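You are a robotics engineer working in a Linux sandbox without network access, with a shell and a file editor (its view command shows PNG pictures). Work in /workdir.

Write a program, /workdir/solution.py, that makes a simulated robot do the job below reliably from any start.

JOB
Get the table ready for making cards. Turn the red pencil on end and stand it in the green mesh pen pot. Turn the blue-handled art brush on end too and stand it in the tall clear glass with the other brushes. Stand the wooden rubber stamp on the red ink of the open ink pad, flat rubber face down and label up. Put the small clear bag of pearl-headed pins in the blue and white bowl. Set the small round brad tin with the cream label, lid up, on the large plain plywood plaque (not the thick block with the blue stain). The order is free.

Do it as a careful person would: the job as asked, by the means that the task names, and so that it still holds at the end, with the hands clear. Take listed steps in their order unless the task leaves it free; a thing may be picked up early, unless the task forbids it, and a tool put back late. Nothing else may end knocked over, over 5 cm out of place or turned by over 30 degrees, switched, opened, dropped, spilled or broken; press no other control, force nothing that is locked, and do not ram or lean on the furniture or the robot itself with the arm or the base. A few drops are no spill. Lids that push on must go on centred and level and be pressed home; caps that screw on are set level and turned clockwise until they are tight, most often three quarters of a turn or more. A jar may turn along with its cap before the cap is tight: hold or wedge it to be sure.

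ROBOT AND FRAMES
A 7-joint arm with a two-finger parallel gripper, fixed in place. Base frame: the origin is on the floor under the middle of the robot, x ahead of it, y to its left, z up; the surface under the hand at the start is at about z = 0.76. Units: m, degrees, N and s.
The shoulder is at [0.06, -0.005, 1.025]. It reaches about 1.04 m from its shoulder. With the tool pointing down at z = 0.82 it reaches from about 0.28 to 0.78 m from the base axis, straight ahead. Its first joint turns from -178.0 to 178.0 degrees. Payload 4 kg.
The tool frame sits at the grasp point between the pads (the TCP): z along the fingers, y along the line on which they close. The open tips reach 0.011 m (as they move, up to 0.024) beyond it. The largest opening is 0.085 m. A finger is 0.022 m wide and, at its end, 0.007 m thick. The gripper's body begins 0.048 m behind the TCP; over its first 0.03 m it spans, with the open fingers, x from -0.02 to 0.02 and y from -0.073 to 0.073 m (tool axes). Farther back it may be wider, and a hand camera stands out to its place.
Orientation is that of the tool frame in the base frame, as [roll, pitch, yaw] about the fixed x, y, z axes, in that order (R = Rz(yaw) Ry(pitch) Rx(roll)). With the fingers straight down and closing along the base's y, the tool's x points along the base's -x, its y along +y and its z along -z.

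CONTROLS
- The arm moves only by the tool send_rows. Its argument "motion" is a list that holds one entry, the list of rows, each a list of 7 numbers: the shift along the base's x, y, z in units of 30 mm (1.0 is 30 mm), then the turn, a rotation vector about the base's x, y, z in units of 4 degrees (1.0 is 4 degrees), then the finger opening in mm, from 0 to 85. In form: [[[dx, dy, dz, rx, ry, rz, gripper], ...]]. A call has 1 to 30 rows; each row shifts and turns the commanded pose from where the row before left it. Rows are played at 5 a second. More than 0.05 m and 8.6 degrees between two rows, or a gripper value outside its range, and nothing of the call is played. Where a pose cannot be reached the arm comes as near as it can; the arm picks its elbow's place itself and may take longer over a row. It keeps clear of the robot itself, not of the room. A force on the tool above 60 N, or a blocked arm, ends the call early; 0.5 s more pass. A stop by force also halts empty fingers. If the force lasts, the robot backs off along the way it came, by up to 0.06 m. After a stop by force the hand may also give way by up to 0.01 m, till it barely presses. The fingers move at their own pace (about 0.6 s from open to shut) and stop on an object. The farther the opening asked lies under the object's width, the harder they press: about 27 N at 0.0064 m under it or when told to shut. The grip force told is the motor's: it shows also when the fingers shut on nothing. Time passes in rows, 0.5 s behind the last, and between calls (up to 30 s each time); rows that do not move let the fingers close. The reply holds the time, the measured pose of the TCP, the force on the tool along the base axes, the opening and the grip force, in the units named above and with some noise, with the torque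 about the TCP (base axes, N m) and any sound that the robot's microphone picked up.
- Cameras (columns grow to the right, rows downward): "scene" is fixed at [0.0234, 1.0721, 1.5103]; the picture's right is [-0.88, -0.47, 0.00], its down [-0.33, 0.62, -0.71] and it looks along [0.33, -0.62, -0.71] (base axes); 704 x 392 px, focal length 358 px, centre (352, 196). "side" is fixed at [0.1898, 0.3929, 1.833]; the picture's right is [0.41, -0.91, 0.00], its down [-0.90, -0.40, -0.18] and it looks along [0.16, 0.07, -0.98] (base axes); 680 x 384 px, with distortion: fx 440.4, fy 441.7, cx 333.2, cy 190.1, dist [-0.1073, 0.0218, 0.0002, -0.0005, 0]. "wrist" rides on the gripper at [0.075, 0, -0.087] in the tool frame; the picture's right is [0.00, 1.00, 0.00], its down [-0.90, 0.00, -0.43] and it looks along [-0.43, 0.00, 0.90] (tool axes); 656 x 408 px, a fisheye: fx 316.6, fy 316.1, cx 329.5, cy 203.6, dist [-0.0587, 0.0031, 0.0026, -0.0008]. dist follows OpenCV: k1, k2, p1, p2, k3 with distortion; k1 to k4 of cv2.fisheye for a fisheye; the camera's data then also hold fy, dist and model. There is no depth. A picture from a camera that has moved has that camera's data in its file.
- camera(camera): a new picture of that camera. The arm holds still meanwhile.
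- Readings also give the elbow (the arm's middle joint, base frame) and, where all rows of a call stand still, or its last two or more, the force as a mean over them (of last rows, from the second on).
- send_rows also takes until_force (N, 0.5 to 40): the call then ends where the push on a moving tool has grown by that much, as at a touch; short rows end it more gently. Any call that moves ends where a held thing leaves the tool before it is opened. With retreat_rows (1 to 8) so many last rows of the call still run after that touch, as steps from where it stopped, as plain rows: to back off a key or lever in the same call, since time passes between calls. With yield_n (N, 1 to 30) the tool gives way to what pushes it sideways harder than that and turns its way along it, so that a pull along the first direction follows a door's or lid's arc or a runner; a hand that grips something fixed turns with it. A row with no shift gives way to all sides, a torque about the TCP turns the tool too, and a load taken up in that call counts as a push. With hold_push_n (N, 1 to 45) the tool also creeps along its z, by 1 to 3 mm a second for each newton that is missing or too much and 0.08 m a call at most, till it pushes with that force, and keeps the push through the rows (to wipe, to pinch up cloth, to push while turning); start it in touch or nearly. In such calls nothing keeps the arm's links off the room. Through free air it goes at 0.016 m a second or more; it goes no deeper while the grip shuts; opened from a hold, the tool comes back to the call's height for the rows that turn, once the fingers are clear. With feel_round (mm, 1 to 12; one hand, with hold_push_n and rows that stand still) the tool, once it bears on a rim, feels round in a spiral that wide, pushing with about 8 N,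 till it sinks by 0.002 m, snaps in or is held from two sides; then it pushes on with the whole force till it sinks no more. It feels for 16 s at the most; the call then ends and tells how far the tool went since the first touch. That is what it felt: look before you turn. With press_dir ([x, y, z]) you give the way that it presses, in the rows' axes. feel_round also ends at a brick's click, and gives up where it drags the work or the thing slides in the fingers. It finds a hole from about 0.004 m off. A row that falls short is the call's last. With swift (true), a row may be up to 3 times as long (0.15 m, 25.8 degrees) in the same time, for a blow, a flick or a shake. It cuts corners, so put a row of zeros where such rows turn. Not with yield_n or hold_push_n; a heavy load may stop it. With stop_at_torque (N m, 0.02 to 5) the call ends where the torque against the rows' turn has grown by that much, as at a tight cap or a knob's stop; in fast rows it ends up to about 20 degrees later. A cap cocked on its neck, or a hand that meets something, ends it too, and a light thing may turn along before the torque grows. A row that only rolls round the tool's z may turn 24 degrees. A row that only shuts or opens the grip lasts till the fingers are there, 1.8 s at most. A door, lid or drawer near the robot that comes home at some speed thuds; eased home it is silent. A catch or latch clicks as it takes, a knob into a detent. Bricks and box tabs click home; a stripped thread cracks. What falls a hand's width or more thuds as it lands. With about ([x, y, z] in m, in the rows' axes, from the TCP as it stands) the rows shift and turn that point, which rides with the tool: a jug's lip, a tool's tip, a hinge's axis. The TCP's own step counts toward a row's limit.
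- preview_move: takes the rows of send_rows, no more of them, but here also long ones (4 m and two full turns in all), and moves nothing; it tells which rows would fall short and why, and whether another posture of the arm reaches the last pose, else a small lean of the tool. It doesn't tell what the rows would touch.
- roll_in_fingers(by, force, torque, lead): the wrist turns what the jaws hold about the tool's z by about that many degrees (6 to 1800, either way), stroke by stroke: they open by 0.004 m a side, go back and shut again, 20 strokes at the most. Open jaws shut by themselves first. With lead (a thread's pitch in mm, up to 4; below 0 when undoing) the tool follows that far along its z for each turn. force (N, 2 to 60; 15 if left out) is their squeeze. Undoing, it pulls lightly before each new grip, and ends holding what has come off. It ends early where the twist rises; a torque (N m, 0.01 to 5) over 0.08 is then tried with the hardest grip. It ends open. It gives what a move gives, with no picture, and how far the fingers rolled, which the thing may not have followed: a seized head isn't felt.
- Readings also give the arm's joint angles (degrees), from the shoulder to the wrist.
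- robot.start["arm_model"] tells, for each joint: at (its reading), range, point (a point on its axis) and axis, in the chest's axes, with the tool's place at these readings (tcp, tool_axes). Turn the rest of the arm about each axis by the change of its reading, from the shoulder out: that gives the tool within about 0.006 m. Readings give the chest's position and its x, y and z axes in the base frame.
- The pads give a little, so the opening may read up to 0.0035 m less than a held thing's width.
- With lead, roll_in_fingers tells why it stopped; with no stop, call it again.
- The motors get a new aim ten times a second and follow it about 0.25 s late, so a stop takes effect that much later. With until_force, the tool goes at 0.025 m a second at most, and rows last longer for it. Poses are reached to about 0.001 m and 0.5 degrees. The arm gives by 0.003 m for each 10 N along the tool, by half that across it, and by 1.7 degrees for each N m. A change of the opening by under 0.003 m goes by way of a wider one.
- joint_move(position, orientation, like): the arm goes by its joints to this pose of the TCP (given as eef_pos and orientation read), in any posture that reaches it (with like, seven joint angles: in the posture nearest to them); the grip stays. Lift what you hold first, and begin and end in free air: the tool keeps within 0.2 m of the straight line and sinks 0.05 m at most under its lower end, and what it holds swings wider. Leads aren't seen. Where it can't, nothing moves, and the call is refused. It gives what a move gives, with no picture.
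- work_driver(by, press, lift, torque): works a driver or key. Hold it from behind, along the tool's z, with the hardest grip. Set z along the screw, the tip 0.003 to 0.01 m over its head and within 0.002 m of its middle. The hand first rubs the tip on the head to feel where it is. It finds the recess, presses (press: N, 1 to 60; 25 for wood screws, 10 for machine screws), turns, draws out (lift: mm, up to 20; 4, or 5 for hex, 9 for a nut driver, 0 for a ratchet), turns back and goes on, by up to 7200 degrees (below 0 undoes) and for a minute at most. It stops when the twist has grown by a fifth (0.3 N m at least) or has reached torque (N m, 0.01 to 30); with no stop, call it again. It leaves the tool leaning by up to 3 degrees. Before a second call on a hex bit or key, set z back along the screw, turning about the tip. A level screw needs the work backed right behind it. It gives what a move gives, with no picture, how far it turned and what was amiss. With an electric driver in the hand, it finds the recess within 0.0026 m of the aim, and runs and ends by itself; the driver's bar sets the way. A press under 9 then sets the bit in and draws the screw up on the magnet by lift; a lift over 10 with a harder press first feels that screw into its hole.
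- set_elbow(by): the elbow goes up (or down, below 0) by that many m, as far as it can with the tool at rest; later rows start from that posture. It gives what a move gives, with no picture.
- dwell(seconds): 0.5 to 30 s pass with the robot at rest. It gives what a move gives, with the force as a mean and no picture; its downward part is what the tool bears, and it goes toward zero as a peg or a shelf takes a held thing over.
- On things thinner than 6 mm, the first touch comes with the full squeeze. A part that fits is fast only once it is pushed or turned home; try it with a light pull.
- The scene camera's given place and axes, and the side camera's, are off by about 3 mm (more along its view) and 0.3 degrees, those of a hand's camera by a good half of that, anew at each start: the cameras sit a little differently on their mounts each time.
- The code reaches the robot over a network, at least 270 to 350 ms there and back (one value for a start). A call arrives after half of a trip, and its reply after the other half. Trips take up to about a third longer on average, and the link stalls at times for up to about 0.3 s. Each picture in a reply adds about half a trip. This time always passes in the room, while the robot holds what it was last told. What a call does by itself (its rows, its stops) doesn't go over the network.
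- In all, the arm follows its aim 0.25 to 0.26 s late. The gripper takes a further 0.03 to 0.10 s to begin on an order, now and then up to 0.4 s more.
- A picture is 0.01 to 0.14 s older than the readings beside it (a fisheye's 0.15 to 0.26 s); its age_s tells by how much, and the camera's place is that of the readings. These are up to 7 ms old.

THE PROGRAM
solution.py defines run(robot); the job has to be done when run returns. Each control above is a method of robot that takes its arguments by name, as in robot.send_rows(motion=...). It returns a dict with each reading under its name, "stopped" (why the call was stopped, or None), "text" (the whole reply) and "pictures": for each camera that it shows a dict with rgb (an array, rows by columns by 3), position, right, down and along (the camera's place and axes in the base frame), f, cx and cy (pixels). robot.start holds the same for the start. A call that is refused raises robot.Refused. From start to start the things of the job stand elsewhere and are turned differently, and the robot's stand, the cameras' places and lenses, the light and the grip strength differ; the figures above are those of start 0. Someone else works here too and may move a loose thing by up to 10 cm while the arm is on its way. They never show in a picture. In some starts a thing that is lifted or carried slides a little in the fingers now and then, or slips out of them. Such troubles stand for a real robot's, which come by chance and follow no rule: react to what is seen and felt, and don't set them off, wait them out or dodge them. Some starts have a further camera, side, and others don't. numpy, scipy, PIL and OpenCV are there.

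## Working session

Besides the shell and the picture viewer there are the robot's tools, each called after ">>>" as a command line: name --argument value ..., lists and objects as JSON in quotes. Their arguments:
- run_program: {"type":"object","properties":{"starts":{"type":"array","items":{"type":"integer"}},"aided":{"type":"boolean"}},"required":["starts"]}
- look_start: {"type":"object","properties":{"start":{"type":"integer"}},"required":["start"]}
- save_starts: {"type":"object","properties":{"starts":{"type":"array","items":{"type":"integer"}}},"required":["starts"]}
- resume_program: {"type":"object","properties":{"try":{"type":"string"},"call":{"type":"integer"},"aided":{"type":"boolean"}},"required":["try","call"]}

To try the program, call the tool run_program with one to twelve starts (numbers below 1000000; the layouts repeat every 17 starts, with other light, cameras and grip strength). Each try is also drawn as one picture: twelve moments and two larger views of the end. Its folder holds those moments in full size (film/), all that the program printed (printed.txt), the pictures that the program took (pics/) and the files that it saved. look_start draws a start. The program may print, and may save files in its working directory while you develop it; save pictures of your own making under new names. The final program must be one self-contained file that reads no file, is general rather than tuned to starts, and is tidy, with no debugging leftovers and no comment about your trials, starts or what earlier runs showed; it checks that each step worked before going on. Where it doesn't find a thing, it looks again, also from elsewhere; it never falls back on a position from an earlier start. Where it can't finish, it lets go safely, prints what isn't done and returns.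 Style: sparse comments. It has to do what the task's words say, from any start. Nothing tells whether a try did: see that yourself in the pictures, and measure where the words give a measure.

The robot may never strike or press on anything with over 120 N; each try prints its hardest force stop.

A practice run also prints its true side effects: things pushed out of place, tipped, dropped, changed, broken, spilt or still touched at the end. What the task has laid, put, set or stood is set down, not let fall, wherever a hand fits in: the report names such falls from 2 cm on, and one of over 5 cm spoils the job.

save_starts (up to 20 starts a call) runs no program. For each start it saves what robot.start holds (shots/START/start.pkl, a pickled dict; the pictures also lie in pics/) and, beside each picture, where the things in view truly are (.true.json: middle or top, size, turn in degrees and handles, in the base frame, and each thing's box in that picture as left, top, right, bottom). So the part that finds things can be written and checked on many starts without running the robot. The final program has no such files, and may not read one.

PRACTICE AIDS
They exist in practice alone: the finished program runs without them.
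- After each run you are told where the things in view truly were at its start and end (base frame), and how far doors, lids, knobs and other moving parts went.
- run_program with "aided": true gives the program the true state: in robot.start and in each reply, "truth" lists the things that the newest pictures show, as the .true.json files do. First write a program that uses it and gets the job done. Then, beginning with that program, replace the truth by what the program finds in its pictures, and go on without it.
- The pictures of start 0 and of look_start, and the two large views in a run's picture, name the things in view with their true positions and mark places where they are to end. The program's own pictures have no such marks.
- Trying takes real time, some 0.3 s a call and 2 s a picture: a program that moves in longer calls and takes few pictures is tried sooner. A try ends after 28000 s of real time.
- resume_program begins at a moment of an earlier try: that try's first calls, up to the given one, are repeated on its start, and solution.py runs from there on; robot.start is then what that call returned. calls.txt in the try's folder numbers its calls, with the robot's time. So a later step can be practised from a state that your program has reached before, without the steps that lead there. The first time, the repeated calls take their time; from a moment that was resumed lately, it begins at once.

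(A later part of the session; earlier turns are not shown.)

```bash
cd /workdir && cat src/f_job.py
```

```text
# ---------------------------------------------------------------- the job

# Two rounds of views over the whole table: the camera's x and y, its head and its tilt.
SURVEYS = [[viewpoint((x, y, 1.22), head, tilt) for x, y, head, tilt in views] for views in (
    ((0.33, 0.62, 90, 28), (0.38, 0.34, 90, 28), (0.4, 0.06, 90, 28), (0.42, -0.2, 70, 28), (0.62, 0.0, 20, 28),
     (0.56, 0.36, 40, 28)),
    ((0.42, 0.66, 55, 35), (0.22, 0.56, 70, 20), (0.5, 0.46, 40, 38), (0.38, 0.24, 35, 14), (0.58, 0.18, 20, 38),
     (0.46, -0.08, 0, 18)))]


class Hand:
    """Gets the hand, with what it holds, about the table and has it look at things."""

    def __init__(self, robot):
        self.pilot = Pilot(robot)
        self.eyes = Eyes(robot, self.pilot)
        self.things = self.eyes.things
        self.hold = None
        self.far = 0.6
        self.missed = np.zeros((0, 6))
        self.surveys = cycle(SURVEYS)

    def obstacles(self, *but, margin=MARGIN):
        return Obstacles((thing for name, thing in self.things.items() if name not in but), margin)

    def room(self, goal=None):
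        """The room for the hand; on the way to a goal, what it holds is kept well over the table."""
        hold = self.hold
        if not hold:
            return Room(hand_balls(self.pilot.aim), self.obstacles(), self.far)
        room = Room(np.vstack([hand_balls(hold.width), hold.balls()]), self.obstacles(hold.name), self.far, hold.at)
        if goal is not None:
            room.near = min(self.eyes.edge + 0.08, hold.frame(self.pilot.pose)[0][0], hold.frame(goal)[0][0]) - 0.012
        return room

    def go_straight(self, goal, then, freely=False):
        """Takes the shortest free route and tells whether there was one; `freely` admits awkward ones too."""
        pilot = self.pilot
        routes = self.room(None if freely else goal).routes(pilot.pose, pilot.near(goal))
        if not routes:
            return False
        wholes = [route + [np.r_[p[:3], route[-1][3] + wrap(p[3] - route[-1][3]), p[4:]] for p in then]
                  for route in routes]
        rooms, asked = pilot.arm.room_along(pilot.q, wholes), Counter()
        for i in np.argsort(-np.minimum(rooms // 4, 3), kind="stable"):
            way = round(routes[i][-1][3])
            asked[way] += 1
            if (freely or rooms[i] >= 2) and asked[way] <= 3 and pilot.reaches(wholes[i][1:]):
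                if freely or rooms[i] < 5: print('     wild' if freely else '     tight', rooms[i].round())  # dev
                pilot.follow(sampled(routes[i], *((0.03, 6.0) if self.hold else (0.045, 8.0))))
                return True
        return False

    def go_by_swing(self, goal, then, freely=False):
        pilot, room = self.pilot, self.room(None if freely else goal)
        for leave, postures in islice(room.swings(pilot.arm, pilot.pose, pilot.q, goal, then), 6):
            if pilot.reaches([pilot.near(leave)]):
                pilot.move(leave)
                print('     swing', len(postures), 'free' * freely)  # dev
                if all(pilot.jump(q) for q in postures):
                    pilot.move(goal)
                    return True
                print('DBG swing refused')  # dev
                if np.linalg.norm(pilot.pose[:3] - leave[:3]) > 0.01:
                    break
        return False

    def unwind(self, goal, then):
        """Changes the posture if the arm has drifted into one that leaves it no room for the poses to come."""
        pilot = self.pilot
        if pilot.arm.room_along(pilot.q, [[pilot.pose, *map(pilot.near, (goal, *then))]])[0] < 0:
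            print('     unwind', np.degrees(self.pilot.q).round())  # dev
            if not (self.go_by_swing(goal, then) or self.go_straight(goal, then, freely=True)):
                raise FellShort("the arm has no room")

    def ease(self):
        """Takes joints that are near their limits away from them, and tells whether it did."""
        pilot = self.pilot
        if pilot.arm.room(pilot.q[None])[0] < 10:
            for goal in self.room().steps(pilot.arm, pilot.pose, pilot.q)[:8]:
                if pilot.reaches([goal]):
                    print('     ease', (goal - pilot.pose).round(3))  # dev
                    pilot.move(goal, step=0.015)
                    return True
        return False

    def reach(self, options):
        """Goes clear of all known things to the start of the best option that the arm gets to; returns that option."""
        choices = []
        for option in options:
            if option.cost < options[0].cost + 3 and all(
                    np.abs(wrap(option.poses[0, 3:] - other.poses[0, 3:])).max() > 20 for other in choices):
                choices.append(option)
        attempts = sorted(product(choices[:4], (self.go_straight, self.go_by_swing)),
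                          key=lambda attempt: attempt[0].cost + (attempt[1] == self.go_by_swing))
        for _ in range(4):
            with suppress(FellShort):
                for freely, (option, go) in product((False, True), attempts):
                    if go(option.poses[0], option.poses[1:], freely):
                        self.unwind(option.poses[0], option.poses[1:])
                        return option
                if not self.ease():
                    break
        self.missed = np.vstack([self.missed] + [option.poses[0] for option in choices[:4]])
        raise NoWay("the arm finds no clear way")

    def rate(self, options, name, target=None, hold=None, margin=MARGIN):
        """Keeps the options that are in reach and leave the hand room, the best first."""
        if not options:
            return []
        arm = self.pilot.arm
        _, postures, rooms = arm.postures(np.swapaxes([option.poses for option in options], 0, 1))
        others = self.obstacles(name, target, margin=margin)
        own = Obstacles([self.things[target]] if target in ("bowl", "glass", "pot") else [])
        kept = []
        for option, room, forearm in zip(options, rooms, arm.links(postures)[:, 8:]):
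            if room < 3:
                continue
            balls, hover = hand_balls(option.opening), option.poses[:1]
            gap = min(clearance(option.poses, balls, others).min(), others.gaps(forearm).min() - 0.06)
            if hold:
                gap = min(gap, clearance(hover, hold.balls(), others)[0], lowest(hover, hold.balls())[0] - TABLE)
            if gap < 0.002:
                continue
            close = clearance(sampled(option.poses, 0.02), balls, own).min() if own.trees else 1.0
            if own.trees and name in LENGTH and hold:
                close = min(close, clearance(sampled(option.poses[:3], 0.01), hold.balls(), own).min() + 0.004)
            beyond = max(0, to_base(option.poses[-1], balls[:, :3])[:, 0].max() - self.far)
            cost = max(0, 15 - room) / 6 + 130 * max(0, 0.02 - gap) + 200 * max(0, 0.015 - close) + 10 * beyond
            cost += 3 * (np.abs(wrap(self.missed - hover)) < [0.01, 0.01, 0.01, 10, 10, 10]).all(1).sum()
            if close > -0.01:
                kept.append(replace(option, cost=option.cost + cost))
        return sorted(kept, key=lambda option: option.cost)

    def check_hold(self):
        """Notes where the held thing has slipped out of the fingers, if it has."""
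        hold = self.hold
        if hold and self.pilot.width < 0.0025:
            place, matrix = hold.frame(self.pilot.pose)
            self.things[hold.name] = Thing(hold.form, np.r_[place[:2], TABLE], bearing(matrix[:, 0]))
            self.eyes.dropped.add(hold.name)
            self.hold = None
            raise Trouble(f"the {hold.name} has slipped out of the fingers")

    def look(self):
        """A picture, and the same without what the held thing hides."""
        self.check_hold()
        view = self.eyes.look()
        return view, view.behind(self.hold.points(self.pilot.pose)) if self.hold else view

    def look_from(self, options):
        self.reach(options)
        if not self.hold and self.pilot.width < OPEN - 0.004:
            self.pilot.fingers(OPEN)
        return self.look()[1]

    def survey(self, names):
        """Looks over the whole table for the things, a second time from elsewhere for those not found."""
        for poses in islice(self.surveys, 2):
            views = []
            for pose in poses:
                options = [Option(shifted(pose, rise * UP)[None], OPEN, 10 * rise) for rise in (0, 0.06, 0.12)]
                with suppress(NoWay):
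                    views.append(self.look_from(self.rate(options, self.hold and self.hold.name, hold=self.hold)
                                                or options[:not self.hold]))
            first = views and self.eyes.unfit is None
            if first:
                self.eyes.calibrate(views)
            far = self.far + 0.1 if "pad" in self.things else 1.0
            names = [name for name in names if not (views and self.eyes.find(name, views, far))]
            self.far = max([self.far] + [thing.at[0] for thing in self.things.values()])
            if first:
                self.eyes.chart(views)
            if not names:
                return
        raise Trouble(f"not found: {', '.join(names)}")

    def views_of(self, name):
        """Views of a thing from close by, each from another side."""
        held = self.hold and self.hold.name
        options = self.rate(viewpoints(self.things[name], self.eyes.tall(name)), held, hold=self.hold)
        with suppress(NoWay):
            while options:
                view = self.look_from(options)
                self.eyes.watch(view, name, held)
                yield view
                options = [option for option in options
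                           if np.linalg.norm(to_base(option.poses[0], CAMERA[None])[0, :2] - view.position[:2]) > 0.08]

    def inspect(self, name, count=1):
        """Finds a thing from close by, trying other sides and then the whole table; returns `count` views of it."""
        lost = name not in self.things
        for _ in range(3):
            if lost:
                self.survey([name])
            source = islice(self.views_of(name), 3)
            views = list(islice(source, count))
            moved = self.eyes.refresh(name, views, anew=True) if views else None
            while moved is None and (view := next(source, None)):
                views = (views + [view])[-count:]
                moved = self.eyes.refresh(name, views, anew=True)
            lost = moved is None
            if not lost and np.linalg.norm(self.things[name].at - views[-1].position) < 0.6 and moved < 0.04:
                return views
        raise Trouble(f"the {name} cannot be made out")


class Job(Hand):
    """Takes each thing, brings it to its place and checks that it is there."""

    def __init__(self, robot):
        super().__init__(robot)
        self.trusting = False
        self.brought = set()

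    def ways_to_place(self, hold):
        target = self.things[PLACE[hold.name]]
        return self.rate(placings(hold, target), hold.name, target.name, hold)

    def best_grip(self, thing, onward):
        """The grip that serves best both for taking the thing and for placing it; `onward` keeps the placing costs."""
        best, seat = None, PLACE[thing.name] if thing.at[2] > TABLE + 0.004 else None
        for grip in self.rate(grips(thing), thing.name, seat):
            if best and grip.cost > best.cost:
                break
            kind = (thing.form, round(grip.poses[-1, 4]), grip.width)
            if thing.form in ROLLED:
                onward[kind] = 0.0
            if kind not in onward:
                ways = self.ways_to_place(Hold.taking(thing, grip.poses[-1], grip.width))
                onward[kind] = ways[0].cost if ways else np.inf
            if grip.cost + onward[kind] < (best.cost if best else np.inf):
                best = replace(grip, cost=grip.cost + onward[kind])
        return best

    def confirm(self, name, view, slack):
        """Checks that the view shows the thing where it was thought to be, and the others too."""
        moved = self.eyes.refresh(name, [view])
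        others = self.eyes.watch(view, name, self.hold and self.hold.name)
        if moved is None and not self.trusting and not self.eyes.hidden(name, view):
            raise Trouble(f"the {name} is not seen where it was")
        if others and not self.trusting or (moved or 0) > slack:
            raise Trouble("things have been moved")

    def take(self, name, grip):
        pilot, planned = self.pilot, Hold.taking(self.things[name], grip.poses[-1], grip.width)
        askew = self.things[name].yaw - grip.poses[-1, 3]
        pilot.aim = grip.opening
        self.reach([grip])
        self.confirm(name, self.look()[1], 0.02)
        pose = planned.pose_for(np.zeros(3), self.things[name].at, spin(self.things[name].yaw))
        try:
            pilot.move(above(pose, 0.035, 0.035))
            if pilot.feel(above(pose, 0.012, 0.012), 6.0):
                raise Trouble(f"the fingers met something over the {name}")
            self.confirm(name, self.look()[1], 0.012)
            if name in LENGTH:
                if (pilot.land(pose, 3.0) or 0) > 0.005:
                    raise Trouble(f"the fingers met something beside the {name}")
                pilot.move(shifted(pilot.pose, 0.0008 * UP))
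            elif pilot.feel(pose, 6.0) and pilot.pose[2] > pose[2] + 0.005:
                raise Trouble(f"the fingers met something beside the {name}")
            self.confirm(name, self.look()[1], 0.012)
            pilot.fingers(0.0, 4)
            print('     width', name, pilot.width, pilot.force, 'tilt', pilot.pose[4].round(1))  # dev
            if abs(pilot.width - grip.width) > (0.02 if name == "bag" else 0.005):
                raise Trouble(f"the fingers missed the {name}")
        except Trouble:
            pilot.fingers(grip.opening, 2)
            pilot.move(above(pilot.pose, 0.015, 0.03), above(pilot.pose), step=0.015)
            raise
        # The closing pads have turned the thing parallel to them and centred it.
        self.hold = Hold.taking(replace(self.things[name], yaw=pilot.pose[3] + askew), pilot.pose, grip.width)
        self.hold.at[1] = planned.at[1]
        pilot.move(shifted(pilot.pose, 0.012 * UP), step=0.006)
        pilot.move(shifted(pilot.pose, 0.04 * UP), step=0.015)
        self.check_hold()
        self.leave_edge()

    def leave_edge(self):
        """Brings a thing that was taken near the table's edge farther in, if the way is free."""
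        pilot = self.pilot
        short = self.eyes.edge + 0.1 - self.hold.frame(pilot.pose)[0][0]
        goal = shifted(pilot.pose, [short, 0, 0])
        if short > 0.02 and self.room().crowding([pilot.pose, goal], (0.01, 0.02), 0) is not None:
            if pilot.reaches([goal]):
                print('     leave edge', round(short, 3))  # dev
                pilot.move(goal)

    def aligned(self, way):
        """The way, corrected by a new look at the place and at how a rod sits in the fingers."""
        hold, (whole, rest) = self.hold, self.look()
        target = self.things[PLACE[hold.name]]
        if hold.name in LENGTH:
            foot = to_base(whole.pose, hold.place(foot_of(hold)[None]))[0]
            if Obstacles([target]).gaps(line(whole.position, foot)).min() > 0.01:
                self.hold = regripped(whole, hold)
                rest = whole.behind(self.hold.points(whole.pose))
        self.confirm(target.name, rest, 0.018)
        if np.linalg.norm(self.hold.points(way.poses[0]) - hold.points(way.poses[0]), axis=1).max() > 0.02:
            raise Trouble(f"the {hold.name} has slid in the fingers")
        poses = [self.hold.pose_for(np.zeros(3), *hold.frame(pose)) for pose in way.poses]
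        return replace(way, poses=shifted(poses, self.things[target.name].at - target.at))

    def release(self, opening):
        hold = self.hold
        place, matrix = hold.frame(self.pilot.pose)
        self.pilot.fingers(opening, 4)
        self.things[hold.name], self.hold = Thing(hold.form, place, bearing(matrix[:, 0])), None
        self.things[hold.name].at[2] = self.eyes.seated(hold.name, np.r_[place[:2], TABLE, 0][None])[0, 2]

    def set_down(self, way, on_target=False):
        pilot, name = self.pilot, self.hold.name
        if on_target:
            way = self.aligned(way)
            pilot.move(way.poses[0])
        try:
            early = pilot.feel(way.poses[1], 4.0)
            if on_target and not early:
                way = self.aligned(way)
                pilot.move(way.poses[1])
            height = pilot.land(way.poses[2], 3.0)
            print('     landed', name, height)  # dev
            if height is None or height > 0.02:
                raise Trouble(f"the {name} did not come to rest where it should")
            if on_target:
                self.confirm(PLACE[name], self.look()[1], 0.012)
            self.check_hold()
        except Trouble:
            pilot.move(shifted(pilot.pose, (way.poses[0, 2] - pilot.pose[2]) * UP), step=0.015)
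            raise
        self.release(way.opening)
        pilot.move(above(pilot.pose, 0.01, 0.02), above(pilot.pose, 0.04, 0.07), step=0.015)

    def stand(self, way):
        pilot, name = self.pilot, self.hold.name
        way = self.aligned(way)
        try:
            for stage in (1, 2):
                pilot.move(way.poses[stage], step=0.015)
                way = self.aligned(way)
            pilot.move(way.poses[2])
            if pilot.feel(way.poses[3], 2.5):
                raise Trouble(f"the {name} met something at the mouth of the {PLACE[name]}")
            way = self.aligned(way)
            height = pilot.land(way.poses[4], 2.5)
            print('     landed', name, height)  # dev
            if height is None or abs(height) > 0.008:
                raise Trouble(f"the {name} did not come to rest in the {PLACE[name]}")
            self.confirm(PLACE[name], self.look()[1], 0.012)
        except Trouble:
            pilot.move(shifted(pilot.pose, max(0, way.poses[2, 2] - pilot.pose[2]) * UP), way.poses[1], step=0.012)
            raise
        holder = self.things[PLACE[name]]
        holder.contents = np.vstack([holder.contents, self.hold.points(pilot.pose) - holder.at])
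        self.release(way.opening)
        del self.things[name]
        with suppress(FellShort):
            pilot.move(shifted(pilot.pose, 0.07 * UP), step=0.01)

    def study(self, target):
        """Looks at a thing's place from close by; for the glass, also at where the brushes stand in it."""
        views = self.inspect(target, 3 if target == "glass" else 1)
        if target == "glass":
            self.things[target].contents = brushes_in(views, self.things[target])

    def deliver(self, name):
        """Brings the held thing to its place, and finds that place anew if it is not as expected."""
        for tries in range(4):
            self.trusting = tries > 1
            way = self.reach(self.ways_to_place(self.hold))
            self.brought.add(name)
            print('   way', way.poses[-1].round(3), round(way.cost, 2), np.degrees(self.pilot.q).round())  # dev
            try:
                return self.stand(way) if name in LENGTH else self.set_down(way, on_target=True)
            except Trouble as trouble:
                if not self.hold:
                    raise
                print(f"{name}: {trouble}")
                if isinstance(trouble, FellShort):
                    self.missed = np.vstack([self.missed, way.poses[0]])
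                self.pilot.fingers(0.0)
                self.check_hold()
                self.study(PLACE[name])
        raise Trouble(f"the {name} could not be put in its place")

    def free_spots(self, thing):
        """The thing at other spots and turns where the table is bare, with their costs, the nearest first."""
        others, spots = self.obstacles(thing.name), []
        for dx, dy, turn in product(np.linspace(-0.24, 0.24, 9), np.linspace(-0.24, 0.24, 9), range(-180, 180, 30)):
            moved = replace(thing, at=np.r_[thing.at[:2] + [dx, dy], TABLE], yaw=thing.yaw + turn)
            if moved.at[0] < self.far - 0.08 and self.eyes.bare(moved) and others.gaps(moved.points()).min() > 0.03:
                brink = max(0, self.eyes.edge + 0.1 - moved.at[0])
                spots.append((4 * np.hypot(dx, dy) + abs(turn) / 200 + 20 * brink, moved))
        return sorted(spots, key=lambda spot: spot[0])

    def shift(self, name, limit, onward):
        """Lays a thing down on a free spot, if taking it from there costs less than `limit` in all."""
        thing, best = self.things[name], None
        firsts = (self.rate(grips(thing, flat=True), name) or self.rate(cramped_grips(thing), name, margin=0.003))[:5]
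        for cost, moved in self.free_spots(thing)[:250 * bool(firsts)]:
            if best and cost + firsts[0].cost + min(onward.values()) > limit - 0.3:
                break
            second = self.best_grip(moved, onward)
            for first in firsts:
                if second and cost + first.cost + second.cost < limit:
                    hold = Hold.taking(thing, first.poses[-1], first.width)
                    ways = settings(hold, moved.at, [moved.yaw], cost + first.cost + second.cost)
                    ways = self.rate(ways, name, hold=hold)
                    if ways and ways[0].cost < limit:
                        best, limit = (first, moved), ways[0].cost
        if best:
            first, moved = best
            print('   shift', name, round(limit, 2), (moved.spot() - thing.spot()).round(3), round(first.cost, 2))  # dev
            self.take(name, first)
            self.set_down(self.reach(settings(self.hold, moved.at, [moved.yaw])))
        return best is not None

    def put_back(self):
        """Sets the held thing down where it was taken or on a bare spot; failing that, right below the hand."""
        thing = self.things[self.hold.name]
        spots = [(0.0, thing)] + self.free_spots(thing)[:60]
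        with suppress(Trouble):
            ways = [way for cost, spot in spots for way in settings(self.hold, spot.at, [spot.yaw], cost)]
            self.set_down(self.reach(self.rate(ways, thing.name, hold=self.hold)))
        if self.hold:
            with suppress(Trouble):
                self.pilot.feel(np.r_[self.pilot.pose[:2], TABLE, self.pilot.pose[3:]], 3.0)
            self.release(min(OPEN, self.hold.width + 0.016))
            self.pilot.move(above(self.pilot.pose))

    def recover(self):
        """Gets the hand empty after a step that went wrong."""
        with suppress(Trouble):
            if self.hold:
                self.pilot.fingers(0.0)
                self.check_hold()
                self.put_back()

    def bring(self, name):
        if name == "brush" or PLACE[name] not in self.things:
            self.study(PLACE[name])
        self.inspect(name, 2 if name == "stamp" and name in self.eyes.dropped else 1)
        onward = {}
        grip = self.best_grip(self.things[name], onward)
        fair = 5.0 if name == "bag" else 3.5
        if (grip is None or grip.cost > fair) and self.shift(name, grip.cost - 0.5 if grip else np.inf, onward):
            self.inspect(name)
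            grip = self.best_grip(self.things[name], onward)
        if grip is None:
            raise NoWay(f"there is no room to take the {name} and bring it to its place")
        print('   grip', name, grip.poses[-1].round(3), round(grip.cost, 2), self.pilot.time)  # dev
        self.take(name, grip)
        if self.hold.form in ROLLED:
            self.hold = self.hold.rolled()
            self.things[name].form = self.hold.form
            self.put_back()
        else:
            self.deliver(name)
            self.eyes.dropped.discard(name)

    def in_place(self, name):
        thing, target = self.things.get(name), self.things.get(PLACE[name])
        if thing and target and name not in self.brought and np.linalg.norm(thing.at - target.at) > 0.1:
            return False
        if name in self.eyes.dropped and name not in LENGTH and not self.trusting:
            return False
        if name not in ("stamp", "tin"):
            return any(self.eyes.shows_inside(name, self.inspect(PLACE[name], count)) for count in (2, 3))
        views = self.inspect(PLACE[name])
        if name not in self.things or self.eyes.refresh(name, views) is None:
            self.inspect(name)
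        return self.eyes.rests_on(name)

    def settle(self, name):
        """Works at a thing till it is seen in its place, and tells whether it is."""
        for tries in range(7):
            self.trusting = tries > 2
            if tries == 3:
                with suppress(Trouble):
                    self.survey([name])
            try:
                if self.in_place(name):
                    return True
                if tries < 6:
                    self.bring(name)
            except Trouble as trouble:
                print(f"{name}: {trouble}")
                self.recover()
        return False


def run(robot):
    job = Job(robot)
    dev_start(job)  # dev
    with suppress(Trouble):
        job.survey(list(HEIGHT))
    for name in PLACE:
        job.settle(name)
    left = [name for name in reversed(PLACE) if not job.settle(name)]
    with suppress(Trouble):
        job.pilot.move(shifted(job.pilot.pose, 0.05 * UP))
    for name in left:
        print(f"Not done: the {name} is not in its place at the {PLACE[name]}.")
    if not left:
        print("All five things are in their places.")
```

```bash
cd /workdir && cat src/a_geometry.py src/d_pilot.py
```

```text
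"""Gets the table ready for making cards: stamp, tin, bag, brush and pencil go to their places.

A pose of the tool is [x, y, z, head, tilt, side]: head is the bearing of the hand camera, tilt
leans the fingers toward that bearing, side leans them across it (metres and degrees).
"""
from collections import Counter
from contextlib import suppress
from copy import copy
from dataclasses import dataclass, field, replace
from functools import lru_cache
from itertools import cycle, islice, product

import cv2
import numpy as np
from scipy.spatial import cKDTree
from scipy.spatial.transform import Rotation

TABLE = 0.76
UP = np.array([0.0, 0.0, 1.0])
SHOULDER = np.array([0.06, 0.0, 1.025])
MAST = np.array([-0.056, 0.17])
CAMERA = np.array([0.075, 0.0, -0.087])
OPEN = 0.085
MARGIN = 0.008


class Trouble(Exception):
    """A step did not work; the thing is looked for again and the step is tried anew."""


class FellShort(Trouble):
    """The arm's joints did not allow a move."""


class NoWay(Trouble):
    """No free way was found for a move."""


# ---------------------------------------------------------------- geometry

def wrap(angle, period=360.0):
    return (angle + period / 2) % period - period / 2


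def bearing(v):
    v = np.asarray(v)
    return np.degrees(np.arctan2(v[..., 1], v[..., 0]))


def outward(p):
    return bearing(np.asarray(p)[..., :2] - SHOULDER[:2])


def level(angle):
    a = np.radians(angle)
    return np.stack([np.cos(a), np.sin(a), np.zeros_like(a)], -1)


def unit(v):
    return v / np.linalg.norm(v, axis=-1, keepdims=True)


def spin(angle):
    return Rotation.from_euler("z", angle, degrees=True).as_matrix()


def axes(pose):
    pose = np.asarray(pose, float)
    euler = np.stack([pose[..., 5] + 180, -pose[..., 4], pose[..., 3]], -1).reshape(-1, 3)
    return Rotation.from_euler("xyz", euler, degrees=True).as_matrix().reshape(pose.shape[:-1] + (3, 3))


def pose_of(position, matrix):
    roll, pitch, yaw = Rotation.from_matrix(matrix).as_euler("xyz", degrees=True).T
    return np.concatenate([position, np.stack([yaw, -pitch, wrap(roll - 180)], -1)], -1)


def pose_with(local, place, head, tilt, side=0.0):
    """The pose that brings the point `local` of the tool frame to `place`."""
    pose = np.array([0, 0, 0, head, tilt, side], float)
    pose[:3] = place - axes(pose) @ local
    return pose


def shifted(pose, by):
    return np.asarray(pose) + np.r_[by, 0, 0, 0]


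def to_base(pose, local):
    pose = np.asarray(pose)
    return pose[..., None, :3] + local @ np.swapaxes(axes(pose), -1, -2)


def to_tool(pose, points):
    return (points - pose[:3]) @ axes(pose)


def ring(radius, z, count=None):
    count = count or max(8, int(radius * 1300))
    return radius * level(np.arange(count) * 360 / count) + z * UP


def line(a, b, step=0.005):
    return np.linspace(a, b, int(np.linalg.norm(np.subtract(b, a)) / step) + 2)


def sheet(length, width, z, step=0.005):
    x, y = np.meshgrid(line(-length / 2, length / 2, step), line(-width / 2, width / 2, step))
    return np.column_stack([x.ravel(), y.ravel(), np.full(x.size, z)])


def sampled(waypoints, step=0.04, turn=7.5):
    """Poses along straight legs between the waypoints, without the first one."""
    out = []
    for a, b in zip(waypoints[:-1], waypoints[1:]):
        n = int(np.ceil(max(np.linalg.norm(b[:3] - a[:3]) / step, np.linalg.norm(b[3:] - a[3:]) / turn, 1e-6)))
        out += list(np.linspace(a, b, n + 1)[1:])
    return np.array(out)


# ---------------------------------------------------------------- the arm and the hand

class Arm:
    """Kinematics of the arm, for many postures at once."""

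    def __init__(self, start):
        model = start["arm_model"]
        chest, chest_axes = np.array(start["chest position"]), np.array(start["chest axes"])
        self.home = np.radians(model["at"])
        self.low, self.high = np.radians(model["range"]).T
        self.points = chest + np.array(model["point"]) @ chest_axes
        self.axes = unit(np.array(model["axis"]) @ chest_axes)
        self.tcp = chest + np.array(model["tcp"]) @ chest_axes
        self.tool = Rotation.from_euler("xyz", start["orientation"], degrees=True).as_matrix()

    def forward(self, q):
        turn, shift = np.tile(np.eye(3), (len(q), 1, 1)), np.zeros((len(q), 3))
        points, directions = [], []
        for i, (point, axis) in enumerate(zip(self.points, self.axes)):
            points.append(turn @ point + shift)
            directions.append(turn @ axis)
            turn = turn @ Rotation.from_rotvec(np.outer(q[:, i] - self.home[i], axis)).as_matrix()
            shift = points[-1] - turn @ point
        return turn @ self.tcp + shift, turn @ self.tool, np.stack(points, 1), np.stack(directions, 1)

    def guess(self, poses, flip):
        """An elbow-up posture; `flip` chooses between the two ways that the wrist can bend."""
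        upper, fore, hand = 0.421, 0.314, 0.31
        goal = axes(poses)
        wrist = poses[:, :3] - hand * goal[:, :, 2] - SHOULDER
        span = np.clip(np.linalg.norm(wrist, axis=1), 0.25, upper + fore - 0.005)
        q = np.zeros((len(poses), 7))
        q[:, 0] = np.arctan2(wrist[:, 1], wrist[:, 0])
        q[:, 3] = np.arccos((span ** 2 - upper ** 2 - fore ** 2) / (2 * upper * fore))
        q[:, 1] = (np.arctan2(np.hypot(wrist[:, 0], wrist[:, 1]), wrist[:, 2])
                   - np.arctan2(fore * np.sin(q[:, 3]), upper + fore * np.cos(q[:, 3])))
        _, straight, _, directions = self.forward(q)
        roll, bend = directions[:, 4], directions[:, 5]
        basis = np.stack([np.cross(bend, roll), bend, roll], -1)
        rest = np.swapaxes(basis, 1, 2) @ goal @ np.swapaxes(straight, 1, 2) @ basis
        sign = -1 if flip else 1
        q[:, 4] = np.arctan2(sign * rest[:, 1, 2], sign * rest[:, 0, 2])
        q[:, 5] = sign * np.arccos(np.clip(rest[:, 2, 2], -1, 1))
        q[:, 6] = np.arctan2(sign * rest[:, 2, 1], -sign * rest[:, 2, 0])
        return q

    def mast_gap(self, q):
        """How far the arm is from the robot's mast and from the head on top of it."""
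        links = self.links(q)
        head = np.r_[MAST, 1.52] + np.clip(links - np.r_[MAST, 0], [0, -0.09, 0], [0, 0.09, 0])
        return np.minimum(np.linalg.norm(links[..., :2] - MAST, axis=2) - 0.07,
                          np.linalg.norm(links - head, axis=2) - 0.115).min(1)

    def room(self, q):
        """How many degrees each posture is from a joint limit, an awkward elbow or the mast."""
        limits = np.minimum(q - self.low, self.high - q).min(1)
        lean = np.arcsin(np.abs(self.forward(q)[3][:, 3, 2]))
        elbow = np.min([1.7 - np.abs(q[:, 2]), q[:, 3] - 0.245, 0.96 - lean], 0)
        return np.degrees(np.min([limits, elbow, 5 * self.mast_gap(q)], 0))

    def solve(self, poses, q, rounds=25, tidy=False):
        """The postures nearest to q, or `tidy` ones away from the limits, and their room (-90 if unreached)."""
        goal = axes(poses)
        ease = np.radians([95, 25, 25, 20, 25, 20, 25])
        q = np.clip(q, self.low, self.high)
        for i in range(rounds + 1):
            position, matrix, points, directions = self.forward(q)
            error = np.hstack([poses[:, :3] - position,
                               0.3 * Rotation.from_matrix(goal @ np.swapaxes(matrix, 1, 2)).as_rotvec()])
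            if i == rounds:
                break
            jac = np.concatenate([np.cross(directions, position[:, None] - points), 0.3 * directions], 2)
            pull = np.maximum(self.low + ease - q, 0) - np.maximum(q - self.high + ease, 0)
            pull[:, 2] -= 0.1 * q[:, 2]
            pull *= 0.4 * (tidy and i < rounds - 3)
            left = error - np.einsum("nij,ni->nj", jac, pull)
            damped = np.swapaxes(jac, 1, 2) @ jac + 3e-4 * np.eye(6)
            step = pull + (jac @ np.linalg.solve(damped, left[..., None]))[..., 0]
            q = np.clip(q + np.clip(step, -0.3, 0.3), self.low, self.high)
        return q, np.where(np.linalg.norm(error, axis=1) < 0.003, self.room(q), -90.0)

    def follow(self, stages, flip):
        """For each chain of poses: the postures at its two ends, and the least room along it."""
        first, room = self.solve(stages[0], self.guess(stages[0], flip), tidy=True)
        last = first
        for poses in stages[1:]:
            last, more = self.solve(poses, last, 12)
            room = np.minimum(room, more)
        return first, last, np.minimum(room, 25 - 0.02 * np.degrees(np.abs(first[:, 4])))

    def postures(self, stages):
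        """As follow, with the wrist bent the way that leaves more room."""
        one, other = self.follow(stages, False), self.follow(stages, True)
        better = other[2] > one[2]
        return [np.where(better, b.T, a.T).T for a, b in zip(one, other)]

    def room_along(self, q, routes):
        """The least room along each route, starting from the posture q."""
        paths = [sampled(route, 0.01, 2.0) for route in routes]
        stages = np.stack([path[np.linspace(0, len(path) - 1, 48).astype(int)] for path in paths], 1)
        q, least = np.tile(q, (len(routes), 1)), np.inf
        for poses in stages[1:]:
            q, room = self.solve(poses, q, 4)
            least = np.minimum(least, room)
        return least

    def links(self, q):
        """Eight points along the upper arm and eight along the forearm."""
        joints = self.forward(q)[2][:, [1, 3, 5]]
        return np.hstack([np.linspace(joints[:, i], joints[:, i + 1], 8, axis=1) for i in (0, 1)])


def tip_reach(width):
    """How far the finger tips stand beyond the TCP."""
    return np.sqrt(0.0575 ** 2 - (0.037 - (OPEN - width) / 2) ** 2) - 0.033


@lru_cache(maxsize=64)
def hand_balls(width):
    """The hand as balls [x, y, z, radius] in the tool frame."""
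    tip, half, shut = tip_reach(width), width / 2, 1 - width / OPEN
    knuckle = np.array([0.062 - 0.007 * shut, -0.087 + 0.024 * shut])
    joint = np.array([half + 0.0255, tip - 0.051])
    pivot = np.array([half + 0.0075, tip - 0.0445])
    pad = np.array([half + 0.0037, tip - 0.0037])
    parts = [(pad, pad - [0, 0.032], (-0.0073, 0, 0.0073), 0.0039),
             (pad + [0.006, -0.018], joint, (-0.007, 0, 0.007), 0.007),
             (joint, knuckle, (-0.007, 0.007), 0.008),
             (knuckle, (0.03, -0.083), (-0.007, 0.007), 0.009),
             (pivot, (0.013, -0.077), (-0.013, 0, 0.013), 0.007)]
    balls = [[x, s * y, z, r] for a, b, xs, r in parts for y, z in line(a, b, 1.5 * r) for x in xs for s in (-1, 1)]
    balls += [[x, y, -0.085, 0.022] for x in (-0.012, 0.012) for y in (-0.022, 0, 0.022)]
    balls += [[0, 0, -0.115, 0.043]] + [[0, 0, z, 0.048] for z in np.arange(-0.15, -0.32, -0.032)]
    balls += [[0.083, 0, -0.104, 0.03], [0.05, 0, -0.12, 0.02]]
    balls += [[0.06, y, -0.155, 0.022] for y in (-0.03, 0, 0.03)]
    return np.array(balls)


class Obstacles:
    """Things to keep clear of; those that tip easily get a margin."""

    def __init__(self, things, margin=MARGIN):
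        groups = {}
        for thing in things:
            groups.setdefault(margin * (thing.name in ("glass", "pot")), []).append(thing.points())
        self.trees = {margin: cKDTree(np.vstack(points)) for margin, points in groups.items()}

    def gaps(self, points):
        gaps = np.full(points.shape[:-1], 0.13)
        for margin, tree in self.trees.items():
            gaps = np.minimum(gaps, tree.query(points, distance_upper_bound=0.14)[0] - margin)
        return gaps


def clearance(poses, balls, obstacles):
    """The least gap between the balls and the obstacles at each pose, up to 0.08 m."""
    return np.minimum((obstacles.gaps(to_base(poses, balls[:, :3])) - balls[:, 3]).min(-1), 0.08)


def lowest(poses, balls):
    return (to_base(poses, balls[:, :3])[..., 2] - balls[:, 3]).min(-1)


@dataclass
class Room:
    """Finds ways for the hand between the things on the table; the point `load` of the tool stays beyond x = near."""
    balls: np.ndarray
    obstacles: Obstacles
    far: float
    load: tuple = (0, 0, 0)
    near: float = -np.inf

    def over_table(self, poses):
        return to_base(poses, np.array([self.load]))[..., 0].min() > self.near

    def crowding(self, waypoints, least, floor):
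        """How closely a way passes by things; None if it is under `floor` or nearer than `least` (at start, at end)."""
        poses = sampled(waypoints, 0.025, 8.0)
        if lowest(poses, self.balls).min() < floor or not self.over_table(poses):
            return None
        gaps = clearance(poses, self.balls, self.obstacles)
        return np.maximum(0.055 - gaps, 0).sum() if (gaps >= np.linspace(*least, len(gaps) + 1)[1:]).all() else None

    def gate(self, pose, height, inward):
        """The pose raised to a height and drawn toward the robot, if the way there is free."""
        gate = shifted(pose, max(0, height - pose[2]) * UP - inward * level(outward(pose)))
        gap = clearance(pose[None], self.balls, self.obstacles)[0]
        least = min(0.02, gap - 0.002) if inward else min(0.003, gap - 0.006)
        return None if self.crowding([pose, gate], (least, least), 0) is None else gate

    def routes(self, start, goal):
        """Free ways of straight legs, the shortest first; some turn the hand on the spot, near the robot."""
        ends = np.array([start, goal])
        turn = goal[3] - start[3]
        rounds = [0, -np.copysign(360, turn)][:1 + (abs(turn) > 20)]
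        least = np.minimum(0.024, clearance(ends, self.balls, self.obstacles)) - 0.004
        floor = min(TABLE + 0.035, lowest(ends, self.balls).min()) - 0.004
        crowding = self.crowding(ends, least, floor)
        found = [] if crowding is None else [(len(sampled(ends)) + 40 * crowding, list(ends))]
        across = level(bearing(goal - start) + 90)
        radius = np.linalg.norm(ends[:, :2] - SHOULDER[:2], axis=1).mean()
        for lift, inward in product((0, 0.04, 0.08, 0.13, 0.19, 0.26), (0, 0.1)):
            height = max(start[2], goal[2]) + lift
            leave, arrive = self.gate(start, height, inward), self.gate(goal, height, inward)
            if leave is None or arrive is None:
                continue
            for more in rounds:
                extra = np.array([0, 0, 0, more, 0, 0])
                middle = (leave + arrive + extra) / 2
                vias = [[np.r_[(SHOULDER + (radius - inward) * level(outward(middle)) + bow * across)[:2], middle[2:]]]
                        for bow in (0, -0.1, 0.1)]
                if abs(turn + more) > 60 and not inward:
                    spots = [(SHOULDER + 0.42 * level(outward(end)))[:2] for end in ends]
                    vias += [[np.r_[spot, leave[2:]], np.r_[spot, arrive[2:]] + extra] for spot in spots]
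                for via in vias:
                    route = [start, leave, *via, arrive + extra, goal + extra]
                    crowding = self.crowding(route[1:-1], (0.02, 0.02), TABLE + 0.03)
                    if crowding is not None:
                        found.append((len(sampled(route)) + 40 * crowding, route))
        return [route for _, route in sorted(found, key=lambda item: item[0])]

    def steps(self, arm, start, q):
        """Small free moves that leave the joints more room, the best first."""
        least = min(0.02, clearance(start[None], self.balls, self.obstacles)[0]) - 0.002
        floor = min(TABLE + 0.03, lowest(start, self.balls)) - 0.002
        goals = np.array([start + np.r_[rise * UP - inward * level(outward(start)), head, tilt, 0] for
                          rise, inward, head, tilt in product((0, 0.05), (0, 0.06), (-30, 0, 30), (-15, 0, 15))])
        rooms = arm.solve(goals, np.tile(q, (len(goals), 1)))[1]
        return [goals[i] for i in np.argsort(-rooms) if rooms[i] > arm.room(q[None])[0] + 2
                and self.crowding([start, goals[i]], (least, least), floor) is not None]

    def gates(self, arm, pose, q):
        """Poses high over the given one from which the arm reaches it in a straight line, with their postures."""
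        poses = [self.gate(pose, height, inward) for height in (1.0, 1.08, 1.16, 1.24) for inward in (0, 0.1, 0.2)]
        poses = np.unique([p for p in poses if p is not None] + [pose], axis=0)
        postures, fits, now = np.tile(q, (len(poses), 1)), True, arm.room(q[None])[0]
        for part in (0.25, 0.5, 0.75, 1.0):
            postures, room = arm.solve(pose + part * (poses - pose), postures, 10)
            fits = fits & (room > (2 if now > 2 else now - 10))
        fits |= (poses == pose).all(1)
        return list(zip(poses[fits], postures[fits]))

    def lets_swing(self, arm, first, last):
        """Whether a joint move between two postures stays high and free."""
        postures = np.linspace(first, last, 31)
        poses = pose_of(*arm.forward(postures)[:2])
        x, _, z = to_base(poses, self.balls[:, :3]).T
        return (lowest(poses, self.balls).min() > TABLE + 0.14 and x[z < 1.25].max(initial=0) < self.far + 0.08
                and poses[:, 0].min() > 0.1 and poses[:, 2].max() < 1.45 and self.over_table(poses)
                and clearance(poses, self.balls, self.obstacles).min() > 0.055
                and arm.mast_gap(postures).min() > min(0.005, arm.mast_gap(first[None])[0] - 0.003))

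    def swings(self, arm, start, q, goal, then):
        """Free ways that change the arm's posture high over the table: where to leave, and the postures."""
        chains = [arm.follow([np.array([p]) for p in (goal, *then)], flip) for flip in (False, True)]
        enough = np.clip(max(room[0] for _, _, room in chains), 0, 10)
        arrivals = [gate for first, _, room in chains if room[0] >= enough for gate in self.gates(arm, goal, first[0])]
        pairs = sorted(product(self.gates(arm, start, q), arrivals),
                       key=lambda pair: np.abs(pair[0][1] - pair[1][1]).max()
                       + 3 * np.linalg.norm(pair[0][0] - start) + 3 * np.linalg.norm(pair[1][0] - goal))
        for straighten, ((leave, first), (_, last)) in product((False, True), pairs):
            folded = np.radians([np.clip(outward(leave), 0, 40), -15, 0, 125])
            between = [np.r_[folded, p[4], np.copysign(0.2, p[5]), p[6]] for p in (first, last)] if straighten else []
            corners = [first, *between, last]
            if all(self.lets_swing(arm, a, b) for a, b in zip(corners, corners[1:])):
                yield leave, corners[1:]


# ---------------------------------------------------------------- moving

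class Pilot:
    """Moves the hand and keeps the latest readings."""

    def __init__(self, robot):
        self.robot = robot
        self.arm = Arm(robot.start)
        self.aim = OPEN
        self.note(robot.start)

    def note(self, reply):
        if "eef_pos" in reply:
            matrix = Rotation.from_euler("xyz", reply["orientation"], degrees=True).as_matrix()
            self.pose = pose_of(reply["eef_pos"], matrix)
            self.width = reply["grip_width"]
            self.force, self.time = np.array(reply["ft_force"]), reply.get('time_s')  # dev
            self.q = np.radians(reply["joint angles"])
            if self.arm.room(self.q[None])[0] < -1: print('     ROOM', self.arm.room(self.q[None])[0].round(), self.arm.mast_gap(self.q[None])[0].round(3), reply["joint angles"])  # dev
        return reply.get("stopped")

    def rows(self, poses):
        poses = np.vstack([self.pose, poses])
        matrices = axes(poses)
        turns = Rotation.from_matrix(matrices[1:] @ np.swapaxes(matrices[:-1], 1, 2)).as_rotvec(degrees=True)
        return np.column_stack([np.diff(poses[:, :3], axis=0) / 0.03, turns / 4,
                                np.full(len(turns), 1000 * self.aim)]).tolist()

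    def play(self, poses, **options):
        """Follows the poses; returns why it stopped early, if it did."""
        for part in np.array_split(poses, -(-len(poses) // 30)):
            reply = self.robot.send_rows(motion=[self.rows(part)], **options)
            stopped = self.note(reply)
            if stopped and "robot's body" not in stopped:
                return stopped
            if stopped or "out of reach" in reply["text"] or np.linalg.norm(self.pose[:3] - part[-1, :3]) > 0.02:
                print('DBG', len(part), part[-1].round(3), self.pose.round(3), np.degrees(self.q).round(), [l[40:] for l in reply['text'].splitlines() if 'out of' in l])  # dev
                raise FellShort("the arm fell short")
        return None

    def near(self, goal):
        goal = np.array(goal, float)
        goal[3] = self.pose[3] + wrap(goal[3] - self.pose[3])
        return goal

    def follow(self, poses):
        stopped = self.play(poses)
        if stopped:
            raise Trouble(f"a move was stopped ({stopped})")

    def move(self, *goals, step=0.03, turn=6.0):
        self.follow(sampled([self.pose] + [self.near(goal) for goal in goals], step, turn))

    def feel(self, goal, force=4.0, step=0.004):
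        """Moves toward the goal until something is touched, and tells whether it was."""
        stopped = self.play(sampled([self.pose, self.near(goal)], step, 3.0), until_force=force)
        if stopped: print('     feel:', stopped, (self.pose - self.near(goal))[:3].round(4), self.force)  # dev
        return bool(stopped)

    def land(self, goal, force):
        """Lowers the hand till it touches near the goal; returns how far above the goal that was, or None."""
        touched = (self.feel(shifted(goal, 0.005 * UP), force + 1)
                   or self.feel(shifted(goal, -0.014 * UP), force, 0.0012))
        return self.pose[2] - goal[2] if touched else None

    def fingers(self, width, rows=1):
        aims = np.linspace(self.width, width, rows + 1)[1:]
        self.aim = width
        self.note(self.robot.send_rows(motion=[[[0, 0, 0, 0, 0, 0, 1000 * min(w, OPEN)] for w in aims]]))

    def reaches(self, waypoints):
        poses = sampled([self.pose] + list(waypoints), 0.12, 25.0)
        try:
            return "fall short" not in self.robot.preview_move(motion=[self.rows(poses)])["text"]
        except self.robot.Refused:
            return False

    def jump(self, q, halvings=3):
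        """Goes by the joints to a posture, in halves if the whole is refused, and tells whether it got there."""
        (position,), (matrix,), _, _ = self.arm.forward(q[None])
        orientation = Rotation.from_matrix(matrix).as_euler("xyz", degrees=True)
        try:
            stopped = self.note(self.robot.joint_move(position=position.tolist(), orientation=orientation.tolist(),
                                                      like=np.degrees(q).tolist()))
        except self.robot.Refused:
            print('     refused', halvings, np.degrees(self.q).round(), np.degrees(q).round())  # dev
            return halvings > 0 and all(self.jump(part, halvings - 1) for part in ((self.q + q) / 2, q))
        if stopped:
            raise Trouble(f"a move was stopped ({stopped})")
        return True
```

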